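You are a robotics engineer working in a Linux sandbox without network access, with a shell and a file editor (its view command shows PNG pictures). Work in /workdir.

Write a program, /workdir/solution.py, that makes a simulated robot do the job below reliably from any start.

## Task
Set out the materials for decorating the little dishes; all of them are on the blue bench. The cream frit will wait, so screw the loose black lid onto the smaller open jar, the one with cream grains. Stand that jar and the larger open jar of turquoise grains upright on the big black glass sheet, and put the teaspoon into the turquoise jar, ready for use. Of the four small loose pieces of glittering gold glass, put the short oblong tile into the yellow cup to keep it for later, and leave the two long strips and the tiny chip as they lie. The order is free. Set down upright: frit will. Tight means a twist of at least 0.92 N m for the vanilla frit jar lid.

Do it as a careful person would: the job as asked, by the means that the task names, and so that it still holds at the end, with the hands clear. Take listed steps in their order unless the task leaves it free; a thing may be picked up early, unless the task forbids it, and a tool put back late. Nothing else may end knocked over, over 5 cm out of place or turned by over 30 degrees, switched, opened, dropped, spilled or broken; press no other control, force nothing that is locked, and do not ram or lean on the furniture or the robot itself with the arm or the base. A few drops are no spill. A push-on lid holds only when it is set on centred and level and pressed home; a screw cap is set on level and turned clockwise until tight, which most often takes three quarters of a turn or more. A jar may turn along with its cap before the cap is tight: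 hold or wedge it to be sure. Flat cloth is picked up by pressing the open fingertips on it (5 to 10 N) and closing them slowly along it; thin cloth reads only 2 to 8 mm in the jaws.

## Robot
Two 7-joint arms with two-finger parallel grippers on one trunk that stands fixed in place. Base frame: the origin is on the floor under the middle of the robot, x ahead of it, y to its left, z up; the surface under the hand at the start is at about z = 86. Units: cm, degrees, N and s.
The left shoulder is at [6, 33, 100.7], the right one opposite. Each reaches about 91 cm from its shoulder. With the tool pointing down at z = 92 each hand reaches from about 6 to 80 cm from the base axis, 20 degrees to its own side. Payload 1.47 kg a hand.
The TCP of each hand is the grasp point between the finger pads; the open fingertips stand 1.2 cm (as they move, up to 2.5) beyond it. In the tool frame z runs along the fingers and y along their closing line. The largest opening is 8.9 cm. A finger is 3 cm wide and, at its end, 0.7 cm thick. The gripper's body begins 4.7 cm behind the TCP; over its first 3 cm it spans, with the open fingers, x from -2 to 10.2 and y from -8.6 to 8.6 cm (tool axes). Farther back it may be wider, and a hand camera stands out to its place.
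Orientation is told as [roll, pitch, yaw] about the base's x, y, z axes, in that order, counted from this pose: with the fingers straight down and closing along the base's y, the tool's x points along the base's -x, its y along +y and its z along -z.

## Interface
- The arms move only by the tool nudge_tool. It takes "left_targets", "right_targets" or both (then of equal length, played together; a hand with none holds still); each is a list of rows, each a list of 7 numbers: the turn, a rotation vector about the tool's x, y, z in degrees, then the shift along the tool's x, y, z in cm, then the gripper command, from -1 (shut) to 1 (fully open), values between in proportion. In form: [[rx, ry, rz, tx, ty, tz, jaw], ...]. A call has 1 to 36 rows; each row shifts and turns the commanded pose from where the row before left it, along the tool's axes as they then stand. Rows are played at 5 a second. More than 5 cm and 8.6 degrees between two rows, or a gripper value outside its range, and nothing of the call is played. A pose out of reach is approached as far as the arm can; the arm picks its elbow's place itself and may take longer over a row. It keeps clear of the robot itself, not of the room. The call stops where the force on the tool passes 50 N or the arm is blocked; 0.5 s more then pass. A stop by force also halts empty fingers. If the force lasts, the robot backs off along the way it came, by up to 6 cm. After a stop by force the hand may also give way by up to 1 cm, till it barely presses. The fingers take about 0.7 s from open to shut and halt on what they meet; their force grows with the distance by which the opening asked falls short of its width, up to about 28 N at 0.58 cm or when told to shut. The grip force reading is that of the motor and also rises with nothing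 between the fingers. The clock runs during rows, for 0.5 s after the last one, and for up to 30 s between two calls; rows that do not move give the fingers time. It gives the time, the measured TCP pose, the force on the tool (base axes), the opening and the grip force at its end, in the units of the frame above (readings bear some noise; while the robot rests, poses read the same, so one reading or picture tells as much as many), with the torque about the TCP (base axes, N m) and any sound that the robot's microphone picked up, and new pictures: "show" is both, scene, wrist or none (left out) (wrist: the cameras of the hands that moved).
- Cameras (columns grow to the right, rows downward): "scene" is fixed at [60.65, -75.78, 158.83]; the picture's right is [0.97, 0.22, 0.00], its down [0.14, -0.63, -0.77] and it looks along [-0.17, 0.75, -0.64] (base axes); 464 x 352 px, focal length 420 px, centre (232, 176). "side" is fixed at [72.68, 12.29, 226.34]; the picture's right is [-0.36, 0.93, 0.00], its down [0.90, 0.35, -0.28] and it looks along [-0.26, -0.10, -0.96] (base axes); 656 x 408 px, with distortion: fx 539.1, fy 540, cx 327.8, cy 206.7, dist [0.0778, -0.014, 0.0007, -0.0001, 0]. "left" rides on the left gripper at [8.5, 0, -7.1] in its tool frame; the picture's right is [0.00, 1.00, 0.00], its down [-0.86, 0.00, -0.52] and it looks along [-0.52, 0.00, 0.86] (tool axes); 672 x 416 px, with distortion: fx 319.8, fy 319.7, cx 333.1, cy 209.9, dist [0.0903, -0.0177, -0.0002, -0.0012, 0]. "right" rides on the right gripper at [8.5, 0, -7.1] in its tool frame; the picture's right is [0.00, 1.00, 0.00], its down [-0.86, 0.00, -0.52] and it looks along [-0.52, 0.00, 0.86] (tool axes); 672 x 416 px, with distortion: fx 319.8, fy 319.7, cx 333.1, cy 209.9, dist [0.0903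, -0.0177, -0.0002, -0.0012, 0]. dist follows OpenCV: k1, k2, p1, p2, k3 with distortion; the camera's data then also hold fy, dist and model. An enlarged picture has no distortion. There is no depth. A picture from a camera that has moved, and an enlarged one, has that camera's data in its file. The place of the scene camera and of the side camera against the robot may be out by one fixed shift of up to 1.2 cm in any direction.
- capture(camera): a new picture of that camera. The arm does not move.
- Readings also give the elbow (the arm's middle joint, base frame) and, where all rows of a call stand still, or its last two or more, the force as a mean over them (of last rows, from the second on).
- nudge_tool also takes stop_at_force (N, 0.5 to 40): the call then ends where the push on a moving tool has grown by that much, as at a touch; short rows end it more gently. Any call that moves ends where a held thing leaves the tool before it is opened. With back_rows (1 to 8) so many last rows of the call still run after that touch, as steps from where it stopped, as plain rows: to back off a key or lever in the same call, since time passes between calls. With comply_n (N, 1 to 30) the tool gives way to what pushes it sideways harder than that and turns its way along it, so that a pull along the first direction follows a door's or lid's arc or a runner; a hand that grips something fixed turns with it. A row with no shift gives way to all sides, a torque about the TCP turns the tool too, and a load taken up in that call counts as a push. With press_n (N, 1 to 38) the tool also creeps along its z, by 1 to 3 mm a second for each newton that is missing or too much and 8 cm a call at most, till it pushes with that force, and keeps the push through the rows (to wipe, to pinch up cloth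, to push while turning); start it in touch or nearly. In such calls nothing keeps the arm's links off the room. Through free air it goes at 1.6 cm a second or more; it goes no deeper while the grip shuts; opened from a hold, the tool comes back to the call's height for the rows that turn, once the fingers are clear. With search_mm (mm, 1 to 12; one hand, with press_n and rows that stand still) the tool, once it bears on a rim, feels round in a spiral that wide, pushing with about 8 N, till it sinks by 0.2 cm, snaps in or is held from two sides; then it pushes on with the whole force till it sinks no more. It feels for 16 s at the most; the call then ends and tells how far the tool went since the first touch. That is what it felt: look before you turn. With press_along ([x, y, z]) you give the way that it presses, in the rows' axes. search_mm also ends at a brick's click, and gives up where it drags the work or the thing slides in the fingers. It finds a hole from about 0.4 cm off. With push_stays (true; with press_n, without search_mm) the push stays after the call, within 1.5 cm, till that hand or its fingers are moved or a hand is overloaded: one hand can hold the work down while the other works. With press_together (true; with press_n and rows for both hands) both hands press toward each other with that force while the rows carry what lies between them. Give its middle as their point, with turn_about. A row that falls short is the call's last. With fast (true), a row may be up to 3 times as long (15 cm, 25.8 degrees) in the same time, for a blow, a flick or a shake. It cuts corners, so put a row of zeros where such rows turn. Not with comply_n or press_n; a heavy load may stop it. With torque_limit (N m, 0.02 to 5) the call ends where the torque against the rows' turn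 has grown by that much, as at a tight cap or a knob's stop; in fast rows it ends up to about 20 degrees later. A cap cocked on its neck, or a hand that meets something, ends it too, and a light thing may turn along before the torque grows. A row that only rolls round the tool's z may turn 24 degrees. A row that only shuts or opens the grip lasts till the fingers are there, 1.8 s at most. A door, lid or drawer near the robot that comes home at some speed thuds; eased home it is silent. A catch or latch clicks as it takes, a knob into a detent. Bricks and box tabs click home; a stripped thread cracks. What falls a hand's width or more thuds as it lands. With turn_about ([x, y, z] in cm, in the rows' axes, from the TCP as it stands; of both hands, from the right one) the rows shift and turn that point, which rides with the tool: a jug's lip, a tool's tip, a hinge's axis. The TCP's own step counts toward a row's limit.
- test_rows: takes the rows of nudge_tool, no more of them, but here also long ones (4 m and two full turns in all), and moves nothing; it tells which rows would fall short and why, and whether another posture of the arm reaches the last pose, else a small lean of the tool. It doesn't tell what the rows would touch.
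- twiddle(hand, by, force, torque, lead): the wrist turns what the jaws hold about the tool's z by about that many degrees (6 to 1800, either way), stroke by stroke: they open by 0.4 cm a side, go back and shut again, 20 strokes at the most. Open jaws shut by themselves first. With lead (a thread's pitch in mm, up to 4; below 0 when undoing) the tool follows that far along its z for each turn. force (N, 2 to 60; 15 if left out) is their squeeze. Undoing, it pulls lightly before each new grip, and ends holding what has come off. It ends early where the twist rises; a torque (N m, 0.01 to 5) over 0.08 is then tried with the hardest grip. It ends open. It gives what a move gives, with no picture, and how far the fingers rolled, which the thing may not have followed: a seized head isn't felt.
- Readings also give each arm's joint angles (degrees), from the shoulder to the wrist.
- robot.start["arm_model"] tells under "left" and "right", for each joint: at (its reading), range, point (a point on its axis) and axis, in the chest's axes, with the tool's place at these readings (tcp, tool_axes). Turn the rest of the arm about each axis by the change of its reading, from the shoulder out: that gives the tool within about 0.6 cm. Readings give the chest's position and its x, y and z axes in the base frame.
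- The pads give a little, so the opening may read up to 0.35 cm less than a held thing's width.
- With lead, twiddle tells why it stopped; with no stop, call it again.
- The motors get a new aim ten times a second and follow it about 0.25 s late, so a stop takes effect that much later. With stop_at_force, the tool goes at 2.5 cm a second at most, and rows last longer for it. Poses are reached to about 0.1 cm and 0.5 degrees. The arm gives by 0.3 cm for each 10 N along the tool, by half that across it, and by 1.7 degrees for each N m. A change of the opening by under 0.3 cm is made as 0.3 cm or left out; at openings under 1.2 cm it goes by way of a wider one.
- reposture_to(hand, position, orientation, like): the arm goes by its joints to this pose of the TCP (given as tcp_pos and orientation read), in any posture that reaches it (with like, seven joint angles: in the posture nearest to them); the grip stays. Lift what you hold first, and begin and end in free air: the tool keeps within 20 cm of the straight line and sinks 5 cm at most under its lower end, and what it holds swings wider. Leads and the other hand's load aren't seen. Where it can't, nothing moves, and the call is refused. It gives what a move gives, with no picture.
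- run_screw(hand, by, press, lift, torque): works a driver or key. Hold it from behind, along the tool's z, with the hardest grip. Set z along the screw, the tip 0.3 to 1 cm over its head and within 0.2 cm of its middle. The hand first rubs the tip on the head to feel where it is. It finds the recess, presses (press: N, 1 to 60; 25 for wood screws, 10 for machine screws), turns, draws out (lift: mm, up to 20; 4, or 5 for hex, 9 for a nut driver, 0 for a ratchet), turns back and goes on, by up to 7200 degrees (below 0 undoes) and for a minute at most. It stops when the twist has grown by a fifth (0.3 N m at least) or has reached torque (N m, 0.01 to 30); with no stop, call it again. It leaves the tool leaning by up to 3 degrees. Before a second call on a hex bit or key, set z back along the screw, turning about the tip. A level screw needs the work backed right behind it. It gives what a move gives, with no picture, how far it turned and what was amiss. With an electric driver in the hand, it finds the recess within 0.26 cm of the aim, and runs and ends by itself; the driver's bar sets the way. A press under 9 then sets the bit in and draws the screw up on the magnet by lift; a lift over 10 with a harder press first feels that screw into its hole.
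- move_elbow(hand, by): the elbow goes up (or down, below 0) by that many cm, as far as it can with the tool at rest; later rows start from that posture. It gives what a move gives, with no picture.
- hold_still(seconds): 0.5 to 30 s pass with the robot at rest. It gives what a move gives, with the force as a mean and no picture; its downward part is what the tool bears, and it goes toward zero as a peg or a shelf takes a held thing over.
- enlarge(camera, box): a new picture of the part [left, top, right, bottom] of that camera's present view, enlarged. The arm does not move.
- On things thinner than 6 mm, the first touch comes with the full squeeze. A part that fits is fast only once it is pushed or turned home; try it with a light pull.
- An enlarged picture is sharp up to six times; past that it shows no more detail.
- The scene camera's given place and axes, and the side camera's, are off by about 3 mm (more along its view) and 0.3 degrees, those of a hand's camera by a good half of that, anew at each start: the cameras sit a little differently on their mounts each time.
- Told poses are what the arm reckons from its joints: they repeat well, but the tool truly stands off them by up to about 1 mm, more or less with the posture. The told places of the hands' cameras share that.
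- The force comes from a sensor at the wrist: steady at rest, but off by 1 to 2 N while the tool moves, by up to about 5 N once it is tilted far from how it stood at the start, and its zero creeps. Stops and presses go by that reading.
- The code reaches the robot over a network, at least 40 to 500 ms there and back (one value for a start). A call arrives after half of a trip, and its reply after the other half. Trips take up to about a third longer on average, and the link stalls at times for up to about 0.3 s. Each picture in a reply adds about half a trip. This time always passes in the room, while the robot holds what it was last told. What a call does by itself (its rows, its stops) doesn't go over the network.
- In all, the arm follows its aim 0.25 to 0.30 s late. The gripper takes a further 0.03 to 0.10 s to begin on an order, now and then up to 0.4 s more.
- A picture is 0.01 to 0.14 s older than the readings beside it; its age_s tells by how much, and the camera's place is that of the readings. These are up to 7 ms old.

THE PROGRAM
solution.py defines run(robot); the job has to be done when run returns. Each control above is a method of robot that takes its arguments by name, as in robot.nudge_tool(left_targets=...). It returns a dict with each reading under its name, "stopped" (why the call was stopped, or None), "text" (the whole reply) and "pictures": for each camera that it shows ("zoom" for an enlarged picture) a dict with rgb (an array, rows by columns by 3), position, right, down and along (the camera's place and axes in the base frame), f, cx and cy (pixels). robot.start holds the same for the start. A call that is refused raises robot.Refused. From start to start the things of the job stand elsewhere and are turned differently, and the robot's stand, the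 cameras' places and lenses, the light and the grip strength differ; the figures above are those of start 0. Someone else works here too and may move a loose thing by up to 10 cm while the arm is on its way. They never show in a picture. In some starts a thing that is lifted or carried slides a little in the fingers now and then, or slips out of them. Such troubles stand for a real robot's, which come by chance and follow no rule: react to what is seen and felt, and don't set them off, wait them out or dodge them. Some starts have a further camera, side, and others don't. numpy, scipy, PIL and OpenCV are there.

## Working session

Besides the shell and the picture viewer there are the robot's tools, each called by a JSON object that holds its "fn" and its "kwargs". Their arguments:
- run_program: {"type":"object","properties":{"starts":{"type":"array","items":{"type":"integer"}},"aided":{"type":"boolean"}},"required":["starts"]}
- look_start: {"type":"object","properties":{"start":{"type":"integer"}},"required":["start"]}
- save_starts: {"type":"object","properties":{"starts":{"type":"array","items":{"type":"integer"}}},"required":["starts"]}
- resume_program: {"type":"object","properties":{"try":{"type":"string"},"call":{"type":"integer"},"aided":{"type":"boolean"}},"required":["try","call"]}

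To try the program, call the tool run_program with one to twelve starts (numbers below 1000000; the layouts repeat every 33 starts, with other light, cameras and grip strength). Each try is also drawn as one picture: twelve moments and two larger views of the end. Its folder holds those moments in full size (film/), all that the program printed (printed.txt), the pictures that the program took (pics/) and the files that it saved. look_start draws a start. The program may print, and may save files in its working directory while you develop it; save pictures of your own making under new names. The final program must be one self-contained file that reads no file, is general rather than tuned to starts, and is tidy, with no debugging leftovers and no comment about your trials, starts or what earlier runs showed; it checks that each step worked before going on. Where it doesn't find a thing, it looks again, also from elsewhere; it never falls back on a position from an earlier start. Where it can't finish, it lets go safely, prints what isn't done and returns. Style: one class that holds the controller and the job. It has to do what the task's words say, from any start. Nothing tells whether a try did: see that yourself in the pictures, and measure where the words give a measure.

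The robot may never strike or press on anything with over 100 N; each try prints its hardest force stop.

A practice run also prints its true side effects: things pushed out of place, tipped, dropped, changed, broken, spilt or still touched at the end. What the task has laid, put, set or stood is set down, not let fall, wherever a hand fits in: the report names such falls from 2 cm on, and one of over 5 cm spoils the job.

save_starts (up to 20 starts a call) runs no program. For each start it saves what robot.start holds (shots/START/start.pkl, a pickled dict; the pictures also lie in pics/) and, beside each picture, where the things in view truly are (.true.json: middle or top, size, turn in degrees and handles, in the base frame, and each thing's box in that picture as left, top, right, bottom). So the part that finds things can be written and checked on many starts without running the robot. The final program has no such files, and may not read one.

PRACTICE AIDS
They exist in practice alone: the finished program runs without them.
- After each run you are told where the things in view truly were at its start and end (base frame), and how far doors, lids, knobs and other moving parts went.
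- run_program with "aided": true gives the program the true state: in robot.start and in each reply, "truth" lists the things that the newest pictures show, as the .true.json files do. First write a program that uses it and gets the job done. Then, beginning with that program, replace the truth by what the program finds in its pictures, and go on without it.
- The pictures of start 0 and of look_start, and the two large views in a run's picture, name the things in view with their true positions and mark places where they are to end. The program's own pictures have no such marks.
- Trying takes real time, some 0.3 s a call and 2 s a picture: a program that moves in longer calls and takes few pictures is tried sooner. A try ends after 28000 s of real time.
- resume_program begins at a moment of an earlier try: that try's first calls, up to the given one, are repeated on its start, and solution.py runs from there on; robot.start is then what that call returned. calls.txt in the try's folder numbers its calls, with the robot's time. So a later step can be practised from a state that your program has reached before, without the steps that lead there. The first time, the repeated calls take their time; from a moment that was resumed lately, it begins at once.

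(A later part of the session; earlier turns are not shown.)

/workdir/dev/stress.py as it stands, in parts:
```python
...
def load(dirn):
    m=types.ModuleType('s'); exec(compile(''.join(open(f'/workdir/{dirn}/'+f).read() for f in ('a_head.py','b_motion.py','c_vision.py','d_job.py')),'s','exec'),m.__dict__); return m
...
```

View /tmp/o.png

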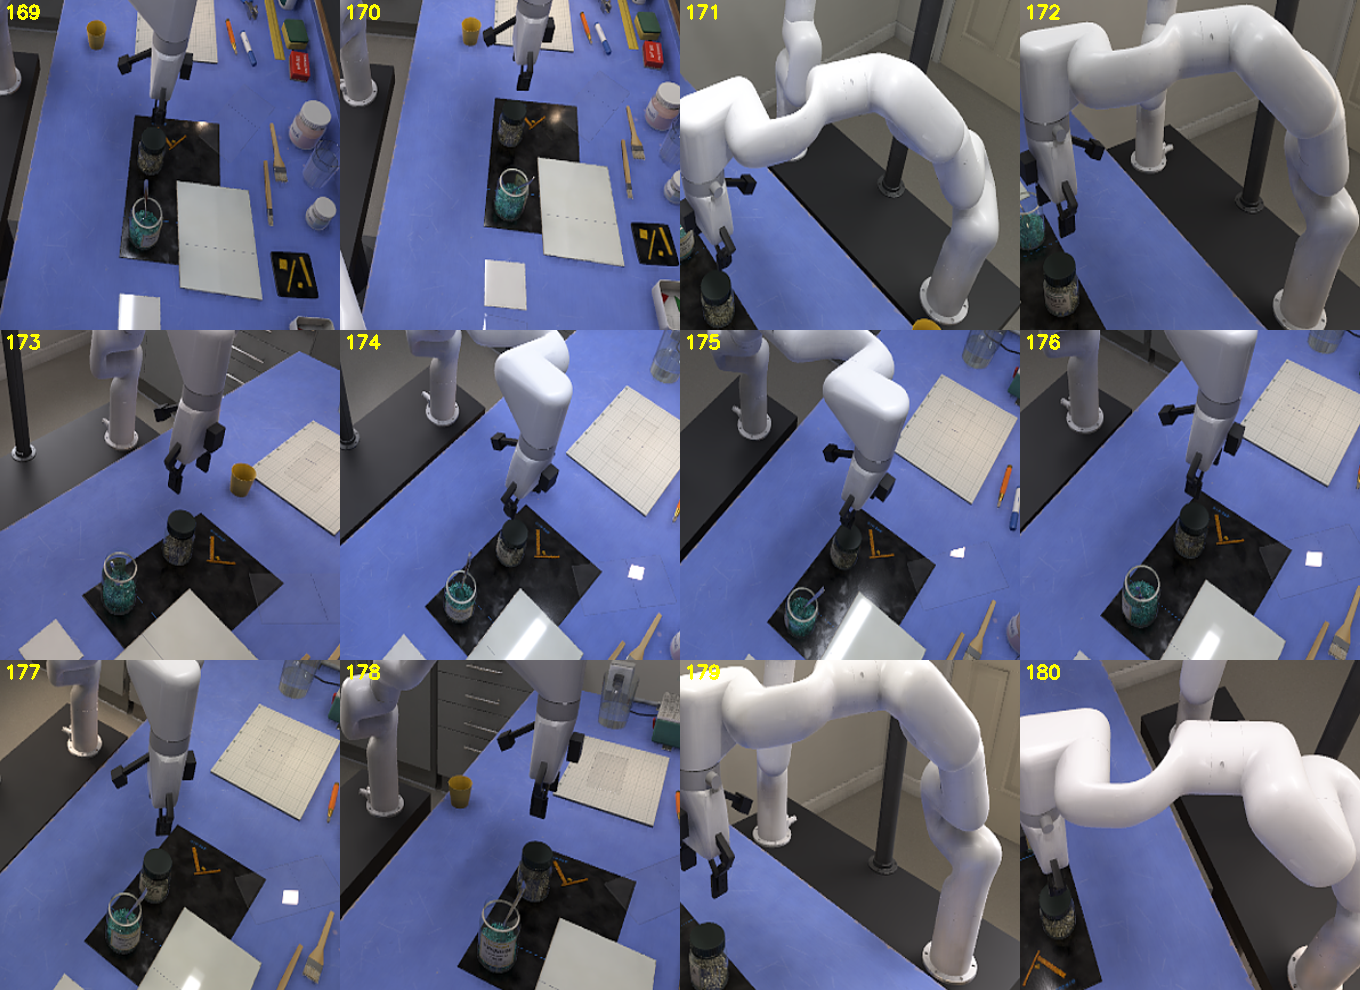

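{"fn": "run_program", "kwargs": {"starts": [181,182,183,184,185,186,187,188,189,190,191,192]}}

```text
start 181: the program ran to its end; ended at 378 s after 152 calls; force stops 0; side effects: none; picture: runs/040_start181/film.png
truly, at the start (base frame, cm): dichroic glass tile middle [71.3, 13.7, 86.4], turned -123.0 degrees; frit cup middle [49.6, 23.8, 88.8], turned 33.0 degrees; vanilla frit jar middle [40.6, -5.8, 90.5], turned 83.0 degrees; big black glass sheet middle [71.4, -0.7, 86.1], turned -90.0 degrees; turquoise frit jar middle [52.2, -16.9, 91.5], turned 81.0 degrees; teaspoon middle [36.4, -33.2, 86.7], turned 171.0 degrees; vanilla frit jar lid middle [46.0, 14.0, 86.8], turned -90.0 degrees
truly, at the end (base frame, cm): dichroic glass tile middle [50.2, 24.4, 86.5], turned -121.0 degrees; frit cup middle [49.9, 24.2, 88.8], turned 33.0 degrees; vanilla frit jar middle [63.9, 6.8, 90.8], turned -28.0 degrees; big black glass sheet middle [71.4, -0.7, 86.1], turned -90.0 degrees; turquoise frit jar middle [64.3, -7.6, 91.8], turned 81.0 degrees; teaspoon middle [66.2, -7.9, 95.3], turned 169.0 degrees; vanilla frit jar lid middle [63.9, 6.8, 94.9], turned -103.0 degrees; wide dichroic glass strip middle [68.5, 12.9, 86.4], turned 129.0 degrees; thin dichroic glass strip middle [72.5, 11.5, 86.4], turned 45.0 degrees; big white glass sheet middle [82.6, -12.9, 86.4], turned -90.0 degrees; long clear glass sheet middle [90.9, 20.7, 86.4], turned 53.0 degrees; narrow glue brush middle [97.5, 0.1, 86.4], turned -92.0 degrees; wide wash brush middle [101.5, 12.1, 86.4], turned -88.0 degrees; fused white glass blank middle [62.2, -70.5, 86.3], turned -92.0 degrees; black glass square middle [63.5, -57.5, 86.1], turned -89.0 degrees
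The job is done.

start 182: the program ran to its end; ended at 392 s after 164 calls; force stops 0; side effects: none; picture: runs/040_start182/film.png
truly, at the start (base frame, cm): dichroic glass tile middle [66.3, 8.7, 86.4], turned -123.0 degrees; frit cup middle [46.2, 34.7, 88.8], turned 30.0 degrees; vanilla frit jar middle [29.5, 11.1, 90.5], turned -157.0 degrees; big black glass sheet middle [66.4, -5.7, 86.1], turned -90.0 degrees; turquoise frit jar middle [38.4, -17.4, 91.5], turned 61.0 degrees; teaspoon middle [27.6, -14.4, 86.7], turned 103.0 degrees; vanilla frit jar lid middle [41.0, 9.0, 86.8], turned -90.0 degrees; wide dichroic glass strip middle [63.5, 7.9, 86.4], turned 129.0 degrees; small dichroic glass chip middle [66.3, 6.7, 86.4], turned 166.0 degrees
truly, at the end (base frame, cm): dichroic glass tile middle [46.5, 35.5, 86.5], turned -126.0 degrees; frit cup middle [46.3, 35.2, 88.8], turned 26.0 degrees; vanilla frit jar middle [59.3, 0.2, 90.8], turned 128.0 degrees; big black glass sheet middle [66.4, -5.7, 86.1], turned -90.0 degrees; turquoise frit jar middle [59.2, -19.9, 91.8], turned 61.0 degrees; teaspoon middle [59.4, -21.9, 95.1], turned 106.0 degrees; vanilla frit jar lid middle [59.3, 0.2, 94.9], turned 21.0 degrees; wide dichroic glass strip middle [63.5, 7.9, 86.4], turned 129.0 degrees; small dichroic glass chip middle [66.3, 6.6, 86.4], turned 166.0 degrees; thin dichroic glass strip middle [67.5, 6.5, 86.4], turned 44.0 degrees; big white glass sheet middle [77.6, -17.9, 86.4], turned -90.0 degrees; long clear glass sheet middle [85.9, 15.7, 86.4], turned 53.0 degrees; narrow glue brush middle [92.5, -4.9, 86.4], turned -92.0 degrees; black glass square middle [58.5, -62.5, 86.1], turned -89.0 degrees; fused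 white glass blank middle [57.2, -75.5, 86.3], turned -92.0 degrees; clear glass square middle [58.5, -50.5, 86.1], turned -93.0 degrees
Setback in put_spoon: the spoon slipped out of the fingers
The job is done.

start 183: the program ran to its end; ended at 435 s after 190 calls; force stops 0; side effects: none; picture: runs/040_start183/film.png
truly, at the start (base frame, cm): dichroic glass tile middle [66.3, 13.7, 86.4], turned -123.0 degrees; frit cup middle [28.1, 32.5, 88.8], turned -82.0 degrees; vanilla frit jar middle [32.5, -1.8, 90.5], turned -54.0 degrees; big black glass sheet middle [66.4, -0.7, 86.1], turned -90.0 degrees; turquoise frit jar middle [29.8, -15.0, 91.5], turned 79.0 degrees; teaspoon middle [45.8, -27.9, 86.7], turned -30.0 degrees; vanilla frit jar lid middle [41.0, 14.0, 86.8], turned -90.0 degrees
truly, at the end (base frame, cm): dichroic glass tile middle [28.5, 33.0, 86.5], turned -120.0 degrees; frit cup middle [28.1, 32.5, 88.8], turned -82.0 degrees; vanilla frit jar middle [59.8, 4.9, 90.8], turned -166.0 degrees; big black glass sheet middle [66.4, -0.7, 86.1], turned -90.0 degrees; turquoise frit jar middle [59.4, -14.9, 91.8], turned 79.0 degrees; teaspoon middle [58.8, -13.2, 94.9], turned -68.0 degrees; vanilla frit jar lid middle [59.8, 4.9, 94.9], turned -102.0 degrees; wide dichroic glass strip middle [63.5, 12.9, 86.4], turned 129.0 degrees; small dichroic glass chip middle [66.3, 11.7, 86.4], turned 166.0 degrees; thin dichroic glass strip middle [67.5, 11.5, 86.4], turned 45.0 degrees; big white glass sheet middle [77.6, -12.9, 86.4], turned -90.0 degrees; long clear glass sheet middle [85.9, 20.7, 86.4], turned 53.0 degrees; narrow glue brush middle [92.5, 0.1, 86.4], turned -92.0 degrees; fused white glass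 blank middle [57.2, -70.5, 86.3], turned -92.0 degrees; black glass square middle [58.5, -57.5, 86.1], turned -89.0 degrees; wide wash brush middle [96.5, 12.1, 86.4], turned -88.0 degrees
truly, parts that move: kiln power switch turns from -13 (shut) to 13 (open) degrees: -13 at the start, -13 to -13 on the way, -13 at the end
Setback in keep_tile: the tile slipped out of the fingers
The job is done.

start 184: the program ran to its end; ended at 411 s after 179 calls; force stops 0; side effects: none; picture: runs/040_start184/film.png
truly, at the start (base frame, cm): dichroic glass tile middle [66.3, 13.7, 86.4], turned -123.0 degrees; frit cup middle [48.6, 30.9, 88.8], turned 159.0 degrees; vanilla frit jar middle [29.8, -12.2, 90.5], turned 17.0 degrees; big black glass sheet middle [66.4, -0.7, 86.1], turned -90.0 degrees; turquoise frit jar middle [41.4, -12.8, 91.5], turned 52.0 degrees; teaspoon middle [39.6, -47.2, 86.7], turned 63.0 degrees; vanilla frit jar lid middle [41.0, 14.0, 86.8], turned -90.0 degrees; wide dichroic glass strip middle [63.5, 12.9, 86.4], turned 129.0 degrees
truly, at the end (base frame, cm): dichroic glass tile middle [48.7, 31.2, 86.5], turned -118.0 degrees; frit cup middle [49.0, 31.5, 88.8], turned 160.0 degrees; vanilla frit jar middle [59.4, 5.0, 90.8], turned -74.0 degrees; big black glass sheet middle [66.4, -0.7, 86.1], turned -90.0 degrees; turquoise frit jar middle [59.5, -13.6, 91.8], turned 53.0 degrees; teaspoon middle [60.1, -15.5, 95.0], turned 105.0 degrees; vanilla frit jar lid middle [59.4, 5.0, 94.9], turned -83.0 degrees; wide dichroic glass strip middle [63.5, 12.9, 86.4], turned 129.0 degrees; small dichroic glass chip middle [66.3, 11.7, 86.4], turned 166.0 degrees; thin dichroic glass strip middle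 [67.5, 11.5, 86.4], turned 45.0 degrees; big white glass sheet middle [77.6, -12.9, 86.4], turned -90.0 degrees; long clear glass sheet middle [85.9, 20.7, 86.4], turned 53.0 degrees; narrow glue brush middle [92.5, 0.1, 86.4], turned -92.0 degrees; fused white glass blank middle [57.2, -70.5, 86.3], turned -92.0 degrees; black glass square middle [58.5, -57.5, 86.1], turned -89.0 degrees; wide wash brush middle [96.5, 12.1, 86.4], turned -88.0 degrees
Setback in keep_tile: the tile slipped out of the fingers
While freeing the left hand: the left hand was stopped: stopped in row 1 (left hand): the held thing left the tool; the commanded pose is now the measured one
The job is done.

start 185: the program ran to its end; ended at 382 s after 145 calls; force stops 0; side effects: none; picture: runs/040_start185/film.png
truly, at the start (base frame, cm): dichroic glass tile middle [66.3, 13.7, 86.4], turned -123.0 degrees; frit cup middle [56.0, 31.0, 88.8], turned 106.0 degrees; vanilla frit jar middle [46.7, 2.6, 90.5], turned 56.0 degrees; big black glass sheet middle [66.4, -0.7, 86.1], turned -90.0 degrees; turquoise frit jar middle [46.5, -35.4, 91.5], turned 165.0 degrees; teaspoon middle [32.7, -13.3, 86.7], turned 63.0 degrees; vanilla frit jar lid middle [41.0, 14.0, 86.8], turned -90.0 degrees
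truly, at the end (base frame, cm): dichroic glass tile middle [56.2, 31.0, 86.5], turned -123.0 degrees; frit cup middle [56.2, 31.1, 88.8], turned 103.0 degrees; vanilla frit jar middle [60.0, 3.8, 90.8], turned -40.0 degrees; big black glass sheet middle [66.4, -0.7, 86.1], turned -90.0 degrees; turquoise frit jar middle [58.4, -14.5, 91.8], turned 161.0 degrees; teaspoon middle [58.9, -16.3, 95.1], turned 106.0 degrees; vanilla frit jar lid middle [60.0, 3.8, 94.9], turned -83.0 degrees; wide dichroic glass strip middle [63.5, 12.9, 86.4], turned 129.0 degrees; small dichroic glass chip middle [66.3, 11.7, 86.4], turned 166.0 degrees; thin dichroic glass strip middle [67.5, 11.5, 86.4], turned 45.0 degrees; big white glass sheet middle [77.6, -12.9, 86.4], turned -90.0 degrees; long clear glass sheet middle [85.9, 20.7, 86.4], turned 53.0 degrees; narrow glue brush middle [92.5, 0.1, 86.4], turned -92.0 degrees; fused white glass blank middle [57.2, -70.5, 86.3], turned -92.0 degrees; black glass square middle [58.5, -57.5, 86.1], turned -89.0 degrees; wide wash brush middle [96.5, 12.1, 86.4], turned -88.0 degrees
The job is done.

start 186: the program ran to its end; ended at 611 s after 267 calls; force stops 0; side effects: none; picture: runs/040_start186/film.png
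truly, at the start (base frame, cm): dichroic glass tile middle [66.3, 18.7, 86.4], turned -123.0 degrees; frit cup middle [40.3, 41.5, 88.8], turned 124.0 degrees; vanilla frit jar middle [31.1, 12.0, 90.5], turned -111.0 degrees; big black glass sheet middle [66.4, 4.3, 86.1], turned -90.0 degrees; turquoise frit jar middle [46.2, -12.5, 91.5], turned -5.0 degrees; teaspoon middle [45.7, -42.0, 86.7], turned 124.0 degrees; vanilla frit jar lid middle [41.0, 19.0, 86.8], turned -90.0 degrees
truly, at the end (base frame, cm): dichroic glass tile middle [40.4, 41.5, 86.5], turned -117.0 degrees; frit cup middle [40.2, 41.4, 88.8], turned 123.0 degrees; vanilla frit jar middle [59.0, 10.4, 90.8], turned 164.0 degrees; big black glass sheet middle [66.4, 4.3, 86.1], turned -90.0 degrees; turquoise frit jar middle [58.9, -3.8, 91.8], turned -5.0 degrees; teaspoon middle [59.9, -5.9, 95.5], turned 117.0 degrees; vanilla frit jar lid middle [59.0, 10.4, 94.9], turned -57.0 degrees; wide dichroic glass strip middle [63.5, 17.9, 86.4], turned 129.0 degrees; fused white glass blank middle [57.2, -65.5, 86.3], turned -92.0 degrees; thin dichroic glass strip middle [67.5, 16.5, 86.4], turned 45.0 degrees; black glass square middle [58.5, -52.5, 86.1], turned -89.0 degrees; kiln door middle [70.1, -86.9, 114.5], turned to 0.0 degrees (shut 0.0, open 110.0); clear glass strip middle [65.0, 64.5, 86.9], turned -87.0 degrees; kiln power switch middle [67.3, -73.5, 92.6], turned to -13.0 degrees (shut -13.0, open 13.0); kiln-washed dish mould middle [57.5, -80.0, 87.1], turned -90.0 degrees; gridded cutting board middle [67.0, 64.5, 86.4], turned -90.0 degrees
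truly, parts that move: kiln door turns from 0 (shut) to 110 (open) degrees: 0 at the start, 0 to 0 on the way, 0 at the end; kiln power switch turns from -13 (shut) to 13 (open) degrees: -13 at the start, -13 to -13 on the way, -13 at the end; kitchen scale tare button slides from 0 (shut) to 2 (open) mm: -0 at the start, -0 to -0 on the way, -0 at the end; kiln programme dial turns from -50 (shut) to 50 (open) degrees: -50 at the start, -50 to -50 on the way, -50 at the end
Setback in keep_tile: the tile slipped out of the fingers
Setback in keep_tile: the tile slipped out of the fingers
Setback in keep_tile: the tile slipped out of the fingers
While freeing the left hand: the left hand was stopped: stopped in row 1 (left hand): the held thing left the tool; the commanded pose is now the measured one
Setback in start_lid: the lid slid in the fingers
Setback in keep_tile: the fingers missed the tile
The job is done.

start 187: the program ran to its end; ended at 369 s after 156 calls; force stops 0; side effects: none; picture: runs/040_start187/film.png
truly, at the start (base frame, cm): dichroic glass tile middle [66.3, 18.7, 86.4], turned -123.0 degrees; frit cup middle [46.9, 45.3, 88.8], turned 14.0 degrees; vanilla frit jar middle [31.6, -9.6, 90.5], turned -133.0 degrees; big black glass sheet middle [66.4, 4.3, 86.1], turned -90.0 degrees; turquoise frit jar middle [43.7, -22.0, 91.5], turned 3.0 degrees; teaspoon middle [28.7, -33.9, 86.7], turned -108.0 degrees; vanilla frit jar lid middle [41.0, 19.0, 86.8], turned -90.0 degrees; white glass square middle [58.5, -28.5, 86.1], turned -88.0 degrees
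truly, at the end (base frame, cm): dichroic glass tile middle [46.6, 44.8, 86.5], turned -122.0 degrees; frit cup middle [46.9, 45.3, 88.8], turned 14.0 degrees; vanilla frit jar middle [59.2, 10.3, 90.8], turned 135.0 degrees; big black glass sheet middle [66.4, 4.3, 86.1], turned -90.0 degrees; turquoise frit jar middle [58.9, -9.5, 91.8], turned 2.0 degrees; teaspoon middle [59.4, -7.6, 95.4], turned -110.0 degrees; vanilla frit jar lid middle [59.2, 10.3, 94.9], turned -77.0 degrees; wide dichroic glass strip middle [63.5, 17.9, 86.4], turned 129.0 degrees; small dichroic glass chip middle [66.3, 16.7, 86.4], turned 166.0 degrees; thin dichroic glass strip middle [67.5, 16.5, 86.4], turned 45.0 degrees; big white glass sheet middle [77.6, -7.9, 86.4], turned -90.0 degrees; long clear glass sheet middle [85.9, 25.7, 86.4], turned 53.0 degrees; narrow glue brush middle [92.5, 5.1, 86.4], turned -92.0 degrees; fused white glass blank middle [57.2, -65.5, 86.3], turned -92.0 degrees; black glass square middle [58.5, -52.5, 86.1], turned -89.0 degrees; kiln door middle [70.1, -86.9, 114.5], turned to 0.0 degrees (shut 0.0, open 110.0)
truly, parts that move: kiln door turns from 0 (shut) to 110 (open) degrees: 0 at the start, 0 to 0 on the way, 0 at the end; kiln power switch turns from -13 (shut) to 13 (open) degrees: -13 at the start, -13 to -13 on the way, -13 at the end
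The job is done.

start 188: the program ran to its end; ended at 382 s after 144 calls; force stops 0; side effects: none; picture: runs/040_start188/film.png
truly, at the start (base frame, cm): dichroic glass tile middle [66.3, 8.7, 86.4], turned -123.0 degrees; frit cup middle [28.6, 28.5, 88.8], turned 151.0 degrees; vanilla frit jar middle [46.1, -1.8, 90.5], turned -152.0 degrees; big black glass sheet middle [66.4, -5.7, 86.1], turned -90.0 degrees; turquoise frit jar middle [42.9, -22.4, 91.5], turned -111.0 degrees; teaspoon middle [40.9, -49.7, 86.7], turned 16.0 degrees; vanilla frit jar lid middle [41.0, 9.0, 86.8], turned -90.0 degrees
truly, at the end (base frame, cm): dichroic glass tile middle [28.1, 28.0, 86.5], turned -125.0 degrees; frit cup middle [28.3, 28.1, 88.8], turned 150.0 degrees; vanilla frit jar middle [59.3, 0.1, 90.8], turned 102.0 degrees; big black glass sheet middle [66.4, -5.7, 86.1], turned -90.0 degrees; turquoise frit jar middle [59.0, -19.5, 91.8], turned -111.0 degrees; teaspoon middle [59.4, -21.6, 95.4], turned 99.0 degrees; vanilla frit jar lid middle [59.3, 0.1, 94.9], turned -90.0 degrees; wide dichroic glass strip middle [63.5, 7.9, 86.4], turned 129.0 degrees; small dichroic glass chip middle [66.3, 6.7, 86.4], turned 166.0 degrees; thin dichroic glass strip middle [67.5, 6.5, 86.4], turned 45.0 degrees; big white glass sheet middle [77.6, -17.9, 86.4], turned -90.0 degrees; long clear glass sheet middle [85.9, 15.7, 86.4], turned 53.0 degrees; narrow glue brush middle [92.5, -4.9, 86.4], turned -92.0 degrees; black glass square middle [58.5, -62.5, 86.1], turned -89.0 degrees; fused white glass blank middle [57.2, -75.5, 86.3], turned -92.0 degrees; clear glass square middle [58.5, -50.5, 86.1], turned -93.0 degrees
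truly, parts that move: kiln power switch turns from -13 (shut) to 13 (open) degrees: -13 at the start, -13 to -13 on the way, -13 at the end
The job is done.

start 189: the program ran to its end; ended at 365 s after 148 calls; force stops 0; side effects: none; picture: runs/040_start189/film.png
truly, at the start (base frame, cm): dichroic glass tile middle [71.3, 13.7, 86.4], turned -123.0 degrees; frit cup middle [52.9, 37.4, 88.8], turned 172.0 degrees; vanilla frit jar middle [43.5, -1.8, 90.5], turned 133.0 degrees; big black glass sheet middle [71.4, -0.7, 86.1], turned -90.0 degrees; turquoise frit jar middle [40.8, -18.8, 91.5], turned 101.0 degrees; teaspoon middle [42.7, -37.0, 86.7], turned 16.0 degrees; vanilla frit jar lid middle [46.0, 14.0, 86.8], turned -90.0 degrees
truly, at the end (base frame, cm): dichroic glass tile middle [52.4, 37.0, 86.5], turned -126.0 degrees; frit cup middle [52.9, 37.5, 88.8], turned 173.0 degrees; vanilla frit jar middle [64.7, 5.1, 90.8], turned 66.0 degrees; big black glass sheet middle [71.4, -0.7, 86.1], turned -90.0 degrees; turquoise frit jar middle [63.9, -14.8, 91.8], turned 100.0 degrees; teaspoon middle [62.9, -12.6, 95.3], turned -53.0 degrees; vanilla frit jar lid middle [64.7, 5.1, 94.9], turned -51.0 degrees; wide dichroic glass strip middle [68.5, 12.9, 86.4], turned 129.0 degrees; small dichroic glass chip middle [71.3, 11.7, 86.4], turned 166.0 degrees; thin dichroic glass strip middle [72.5, 11.5, 86.4], turned 45.0 degrees; big white glass sheet middle [82.6, -12.9, 86.4], turned -90.0 degrees; long clear glass sheet middle [90.9, 20.7, 86.4], turned 53.0 degrees; narrow glue brush middle [97.5, 0.1, 86.4], turned -92.0 degrees; fused white glass blank middle [62.2, -70.5, 86.3], turned -92.0 degrees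; black glass square middle [63.5, -57.5, 86.1], turned -89.0 degrees; wide wash brush middle [101.5, 12.1, 86.4], turned -88.0 degrees
The job is done.

start 190: the program ran to its end; ended at 376 s after 149 calls; force stops 0; side effects: none; picture: runs/040_start190/film.png
truly, at the start (base frame, cm): dichroic glass tile middle [66.3, 18.7, 86.4], turned -123.0 degrees; frit cup middle [44.2, 48.4, 88.8], turned 61.0 degrees; vanilla frit jar middle [38.1, 3.0, 90.5], turned -157.0 degrees; big black glass sheet middle [66.4, 4.3, 86.1], turned -90.0 degrees; turquoise frit jar middle [34.8, -15.5, 91.5], turned -21.0 degrees; teaspoon middle [43.8, -30.6, 86.7], turned 119.0 degrees; vanilla frit jar lid middle [41.0, 19.0, 86.8], turned -90.0 degrees; white glass square middle [58.5, -28.5, 86.1], turned -88.0 degrees
truly, at the end (base frame, cm): dichroic glass tile middle [44.4, 48.7, 86.5], turned -126.0 degrees; frit cup middle [44.2, 48.4, 88.8], turned 61.0 degrees; vanilla frit jar middle [59.3, 10.4, 90.8], turned 88.0 degrees; big black glass sheet middle [66.4, 4.3, 86.1], turned -90.0 degrees; turquoise frit jar middle [59.0, -9.2, 91.8], turned -20.0 degrees; teaspoon middle [59.7, -10.9, 94.9], turned 113.0 degrees; vanilla frit jar lid middle [59.3, 10.4, 94.9], turned -104.0 degrees; wide dichroic glass strip middle [63.5, 17.9, 86.4], turned 129.0 degrees; small dichroic glass chip middle [66.3, 16.7, 86.4], turned 166.0 degrees; thin dichroic glass strip middle [67.5, 16.5, 86.4], turned 45.0 degrees; big white glass sheet middle [77.6, -7.9, 86.4], turned -90.0 degrees; long clear glass sheet middle [85.9, 25.7, 86.4], turned 53.0 degrees; narrow glue brush middle [92.5, 5.1, 86.4], turned -92.0 degrees; fused white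 glass blank middle [57.2, -65.5, 86.3], turned -92.0 degrees; black glass square middle [58.5, -52.5, 86.1], turned -89.0 degrees; kiln door middle [70.1, -86.9, 114.5], turned to 0.0 degrees (shut 0.0, open 110.0)
truly, parts that move: kiln power switch turns from -13 (shut) to 13 (open) degrees: -13 at the start, -13 to -13 on the way, -13 at the end; kiln door turns from 0 (shut) to 110 (open) degrees: 0 at the start, 0 to 0 on the way, 0 at the end
The job is done.

start 191: the program ran to its end; ended at 351 s after 146 calls; force stops 0; side effects: none; picture: runs/040_start191/film.png
truly, at the start (base frame, cm): dichroic glass tile middle [71.3, 13.7, 86.4], turned -123.0 degrees; frit cup middle [46.1, 36.5, 88.8], turned -117.0 degrees; vanilla frit jar middle [50.5, 0.6, 90.5], turned 44.0 degrees; big black glass sheet middle [71.4, -0.7, 86.1], turned -90.0 degrees; turquoise frit jar middle [37.3, -14.3, 91.5], turned -69.0 degrees; teaspoon middle [51.7, -50.9, 86.7], turned -73.0 degrees; vanilla frit jar lid middle [46.0, 14.0, 86.8], turned -90.0 degrees
truly, at the end (base frame, cm): dichroic glass tile middle [45.8, 35.8, 86.5], turned -122.0 degrees; frit cup middle [46.1, 36.5, 88.8], turned -117.0 degrees; vanilla frit jar middle [64.3, 4.8, 90.8], turned -58.0 degrees; big black glass sheet middle [71.4, -0.7, 86.1], turned -90.0 degrees; turquoise frit jar middle [63.7, -14.7, 91.8], turned -69.0 degrees; teaspoon middle [63.0, -13.0, 95.1], turned -71.0 degrees; vanilla frit jar lid middle [64.3, 4.8, 94.9], turned -89.0 degrees; wide dichroic glass strip middle [68.5, 12.9, 86.4], turned 129.0 degrees; small dichroic glass chip middle [71.3, 11.7, 86.4], turned 166.0 degrees; thin dichroic glass strip middle [72.5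, 11.5, 86.4], turned 45.0 degrees; big white glass sheet middle [82.6, -12.9, 86.4], turned -90.0 degrees; long clear glass sheet middle [90.9, 20.7, 86.4], turned 53.0 degrees; narrow glue brush middle [97.5, 0.1, 86.4], turned -92.0 degrees; fused white glass blank middle [62.2, -70.5, 86.3], turned -92.0 degrees; black glass square middle [63.5, -57.5, 86.1], turned -89.0 degrees; wide wash brush middle [101.5, 12.1, 86.4], turned -88.0 degrees
truly, parts that move: kiln programme dial turns from -50 (shut) to 50 (open) degrees: -50 at the start, -50 to -50 on the way, -50 at the end; kitchen scale tare button slides from 0 (shut) to 2 (open) mm: -0 at the start, -0 to -0 on the way, -0 at the end
The job is done.

start 192: the program ran to its end; ended at 447 s after 172 calls; force stops 0; side effects: none; picture: runs/040_start192/film.png
truly, at the start (base frame, cm): dichroic glass tile middle [66.3, 13.7, 86.4], turned -123.0 degrees; frit cup middle [30.4, 16.3, 88.8], turned 150.0 degrees; vanilla frit jar middle [34.8, 3.9, 90.5], turned -101.0 degrees; big black glass sheet middle [66.4, -0.7, 86.1], turned -90.0 degrees; turquoise frit jar middle [42.1, -15.5, 91.5], turned -130.0 degrees; teaspoon middle [38.3, -35.1, 86.7], turned 115.0 degrees; vanilla frit jar lid middle [41.0, 14.0, 86.8], turned -90.0 degrees; white glass square middle [58.5, -33.5, 86.1], turned -88.0 degrees
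truly, at the end (base frame, cm): dichroic glass tile middle [29.9, 15.8, 86.5], turned -123.0 degrees; frit cup middle [30.3, 16.3, 88.8], turned 149.0 degrees; vanilla frit jar middle [59.5, 4.5, 90.8], turned 149.0 degrees; big black glass sheet middle [66.4, -0.7, 86.1], turned -90.0 degrees; turquoise frit jar middle [58.7, -15.0, 91.8], turned -130.0 degrees; teaspoon middle [59.5, -16.7, 95.2], turned 111.0 degrees; vanilla frit jar lid middle [59.5, 4.5, 94.9], turned -34.0 degrees; wide dichroic glass strip middle [63.5, 12.9, 86.4], turned 129.0 degrees; small dichroic glass chip middle [66.3, 11.7, 86.4], turned 166.0 degrees; thin dichroic glass strip middle [67.5, 11.5, 86.4], turned 45.0 degrees; big white glass sheet middle [77.6, -12.9, 86.4], turned -90.0 degrees; long clear glass sheet middle [85.9, 20.7, 86.4], turned 53.0 degrees; narrow glue brush middle [92.5, 0.1, 86.4], turned -92.0 degrees; fused white glass blank middle [57.2, -70.5, 86.3], turned -92.0 degrees; black glass square middle [58.5, -57.5, 86.1], turned -89.0 degrees; wide wash brush middle [96.5, 12.1, 86.4], turned -88.0 degrees
truly, parts that move: kiln power switch turns from -13 (shut) to 13 (open) degrees: -13 at the start, -13 to -13 on the way, -13 at the end
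Setback in put_spoon: the fingers missed the spoon
The job is done.
```

```bash
cd /workdir; ls runs/040_start186/pics | grep png | tr '\n' ' ' | cut -c1-1500; head -c 600 runs/040_start186/pics/$(ls runs/040_start186/pics | grep "left.json" | sed -n 3p); python3 - <<'E'
import glob,json,cv2,numpy as np
ims=[]
for f in sorted(glob.glob('/workdir/runs/040_start186/pics/*_left.json')):
    d=json.load(open(f)); p=d['position']
    if p[2]<105.5 and p[0]>48 and 5<p[1]<40:
        im=cv2.imread(f[:-5]+'.png')[90:330,200:470].copy()
        im=np.uint8(255*(im/255)**0.7)
        cv2.putText(im,f.split('/')[-1][:3]+' %d,%d'%(p[0],p[1]),(4,18),0,.5,(0,255,255),1); ims.append(im)
print(len(ims)); ims=ims[:18]; ims+=[0*ims[0]]*(-len(ims)%6)
cv2.imwrite('/tmp/o.png',np.vstack([np.hstack(ims[i:i+6]) for i in range(0,len(ims),6)]))
E
```

```text
000_left.png 000_right.png 000_scene.png 000_side.png 007_left.png 010_left.png 027_left.png 031_left.png 035_left.png 037_left.png 040_left.png 057_left.png 060_left.png 064_left.png 067_left.png 084_right.png 088_right.png 090_right.png 102_right.png 107_right.png 117_right.png 129_right.png 134_left.png 137_left.png 144_left.png 158_left.png 161_left.png 163_left.png 171_left.png 186_left.png 199_left.png 229_left.png 232_left.png 244_left.png 248_left.png 250_left.png 252_left.png 264_left.png 268_left.png 271_left.png 273_left.png 276_left.png 278_left.png 288_left.png 290_left.png 301_left.png 309_left.png 
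{"position": [70.82, 25.98, 104.07], "right": [0.8352, -0.5499, 0.0005], "down": [-0.471, -0.7148, 0.5169], "along": [-0.2839, -0.432, -0.8561], "f": 319.8, "cx": 333.1, "cy": 209.9, "fy": 319.7, "dist": [0.0903, -0.0177, -0.0002, -0.0012, 0], "model": "radial", "age_s": 0.022}15
```

View /tmp/o.png

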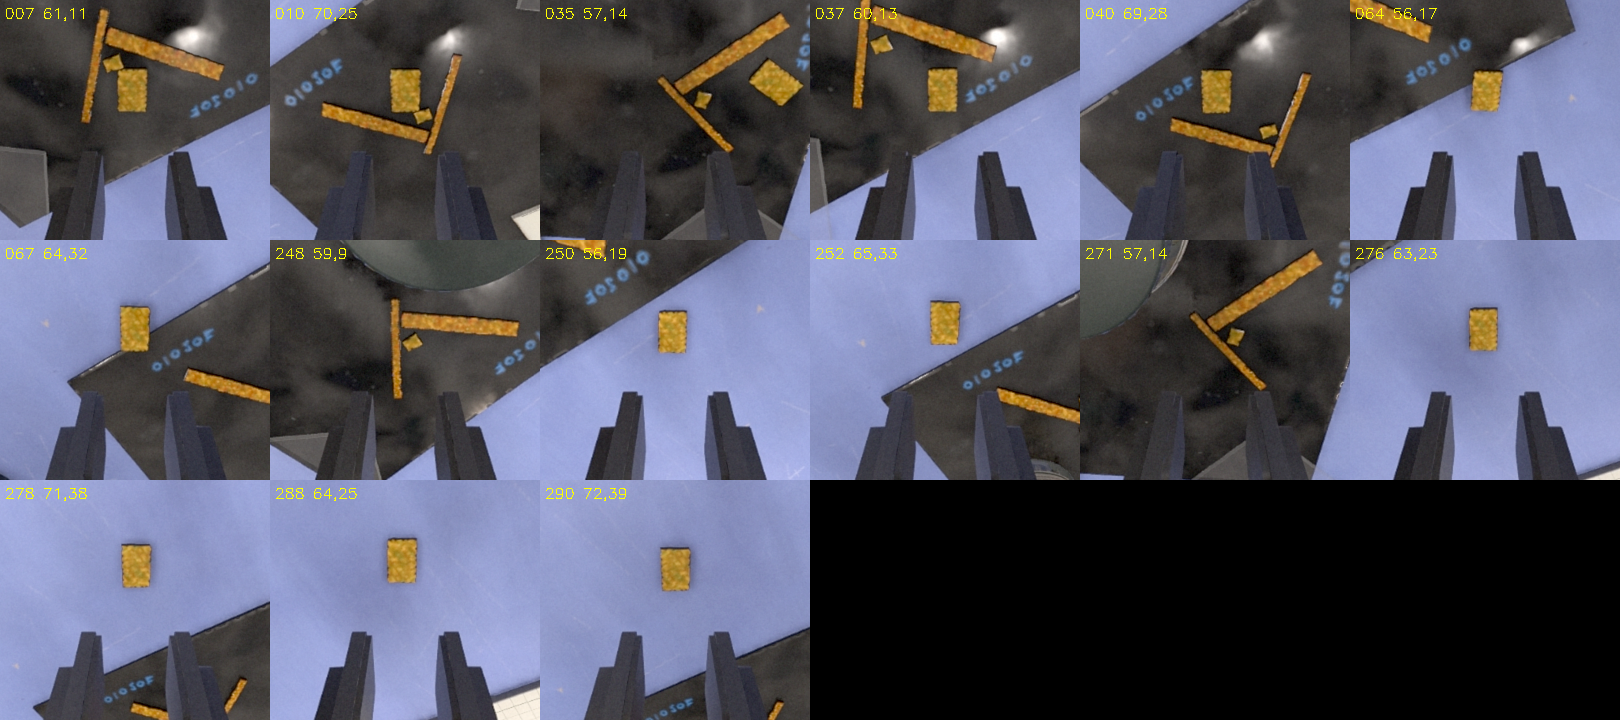

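```bash
cd /workdir && wc -l solution.py && python3 -m py_compile solution.py && echo compiled && grep -nE '^(class |def )' solution.py && echo '--- file access / leftovers:' && (grep -nE 'open\(|imread|imwrite|pickle|np\.load|np\.save|truth|DEBUG|TODO' solution.py || echo none) && ls -la --time-style=full-iso solution.py && ls -dt --time-style=full-iso */ | head
```

```text
1369 solution.py
compiled
51:def unit(heading):
56:def at(place, z):
60:def apart(a, b):
65:def wrap(angle):
69:def aim(heading, lean=0.0):
74:def outward(hand, place):
79:def stance(hand, position, heading, lean=0.0):
85:def stretch(hand, place):
90:def arm_length(hand, pose):
97:def arm_allows(hand, pose, margin=0.0, wrist=WRIST_RANGE):
102:def can_lift_at(hand, place):
107:def in_reach(hand, pose, most=99.0):
114:def between(start, end, step, turn=7.5):
121:def raised(pose, by):
125:def astride(hand, thing, reach=0.0, turn=0.0, lean=0.0):
132:def tip_reach(width):
137:def hand_boxes(width):
149:def box_points(box, spacing=1.6):
155:def hand_points(width):
159:def project(view, points):
174:def sample(view, image, points):
179:def level_grid(area, step, z):
185:def edge_slant(view, grid, faint):
194:def hidden(view, grid, place, radius, z):
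201:def around(place, reach):
205:def offsets(reach, step):
211:def beyond_tile(along, across):
216:def mean_under(image, kernel):
221:def ramp(value, low, high):
225:class FritSetter:
1368:def run(robot):
--- file access / leftovers:
none
-rw-r--r-- 1 agent agent 74133 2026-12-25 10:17:40.948041734 +0000 solution.py
__pycache__/
runs/
src_039/
dev/
src_033/
src/
src_030/
src_alt/
src_029/
src_026/
```

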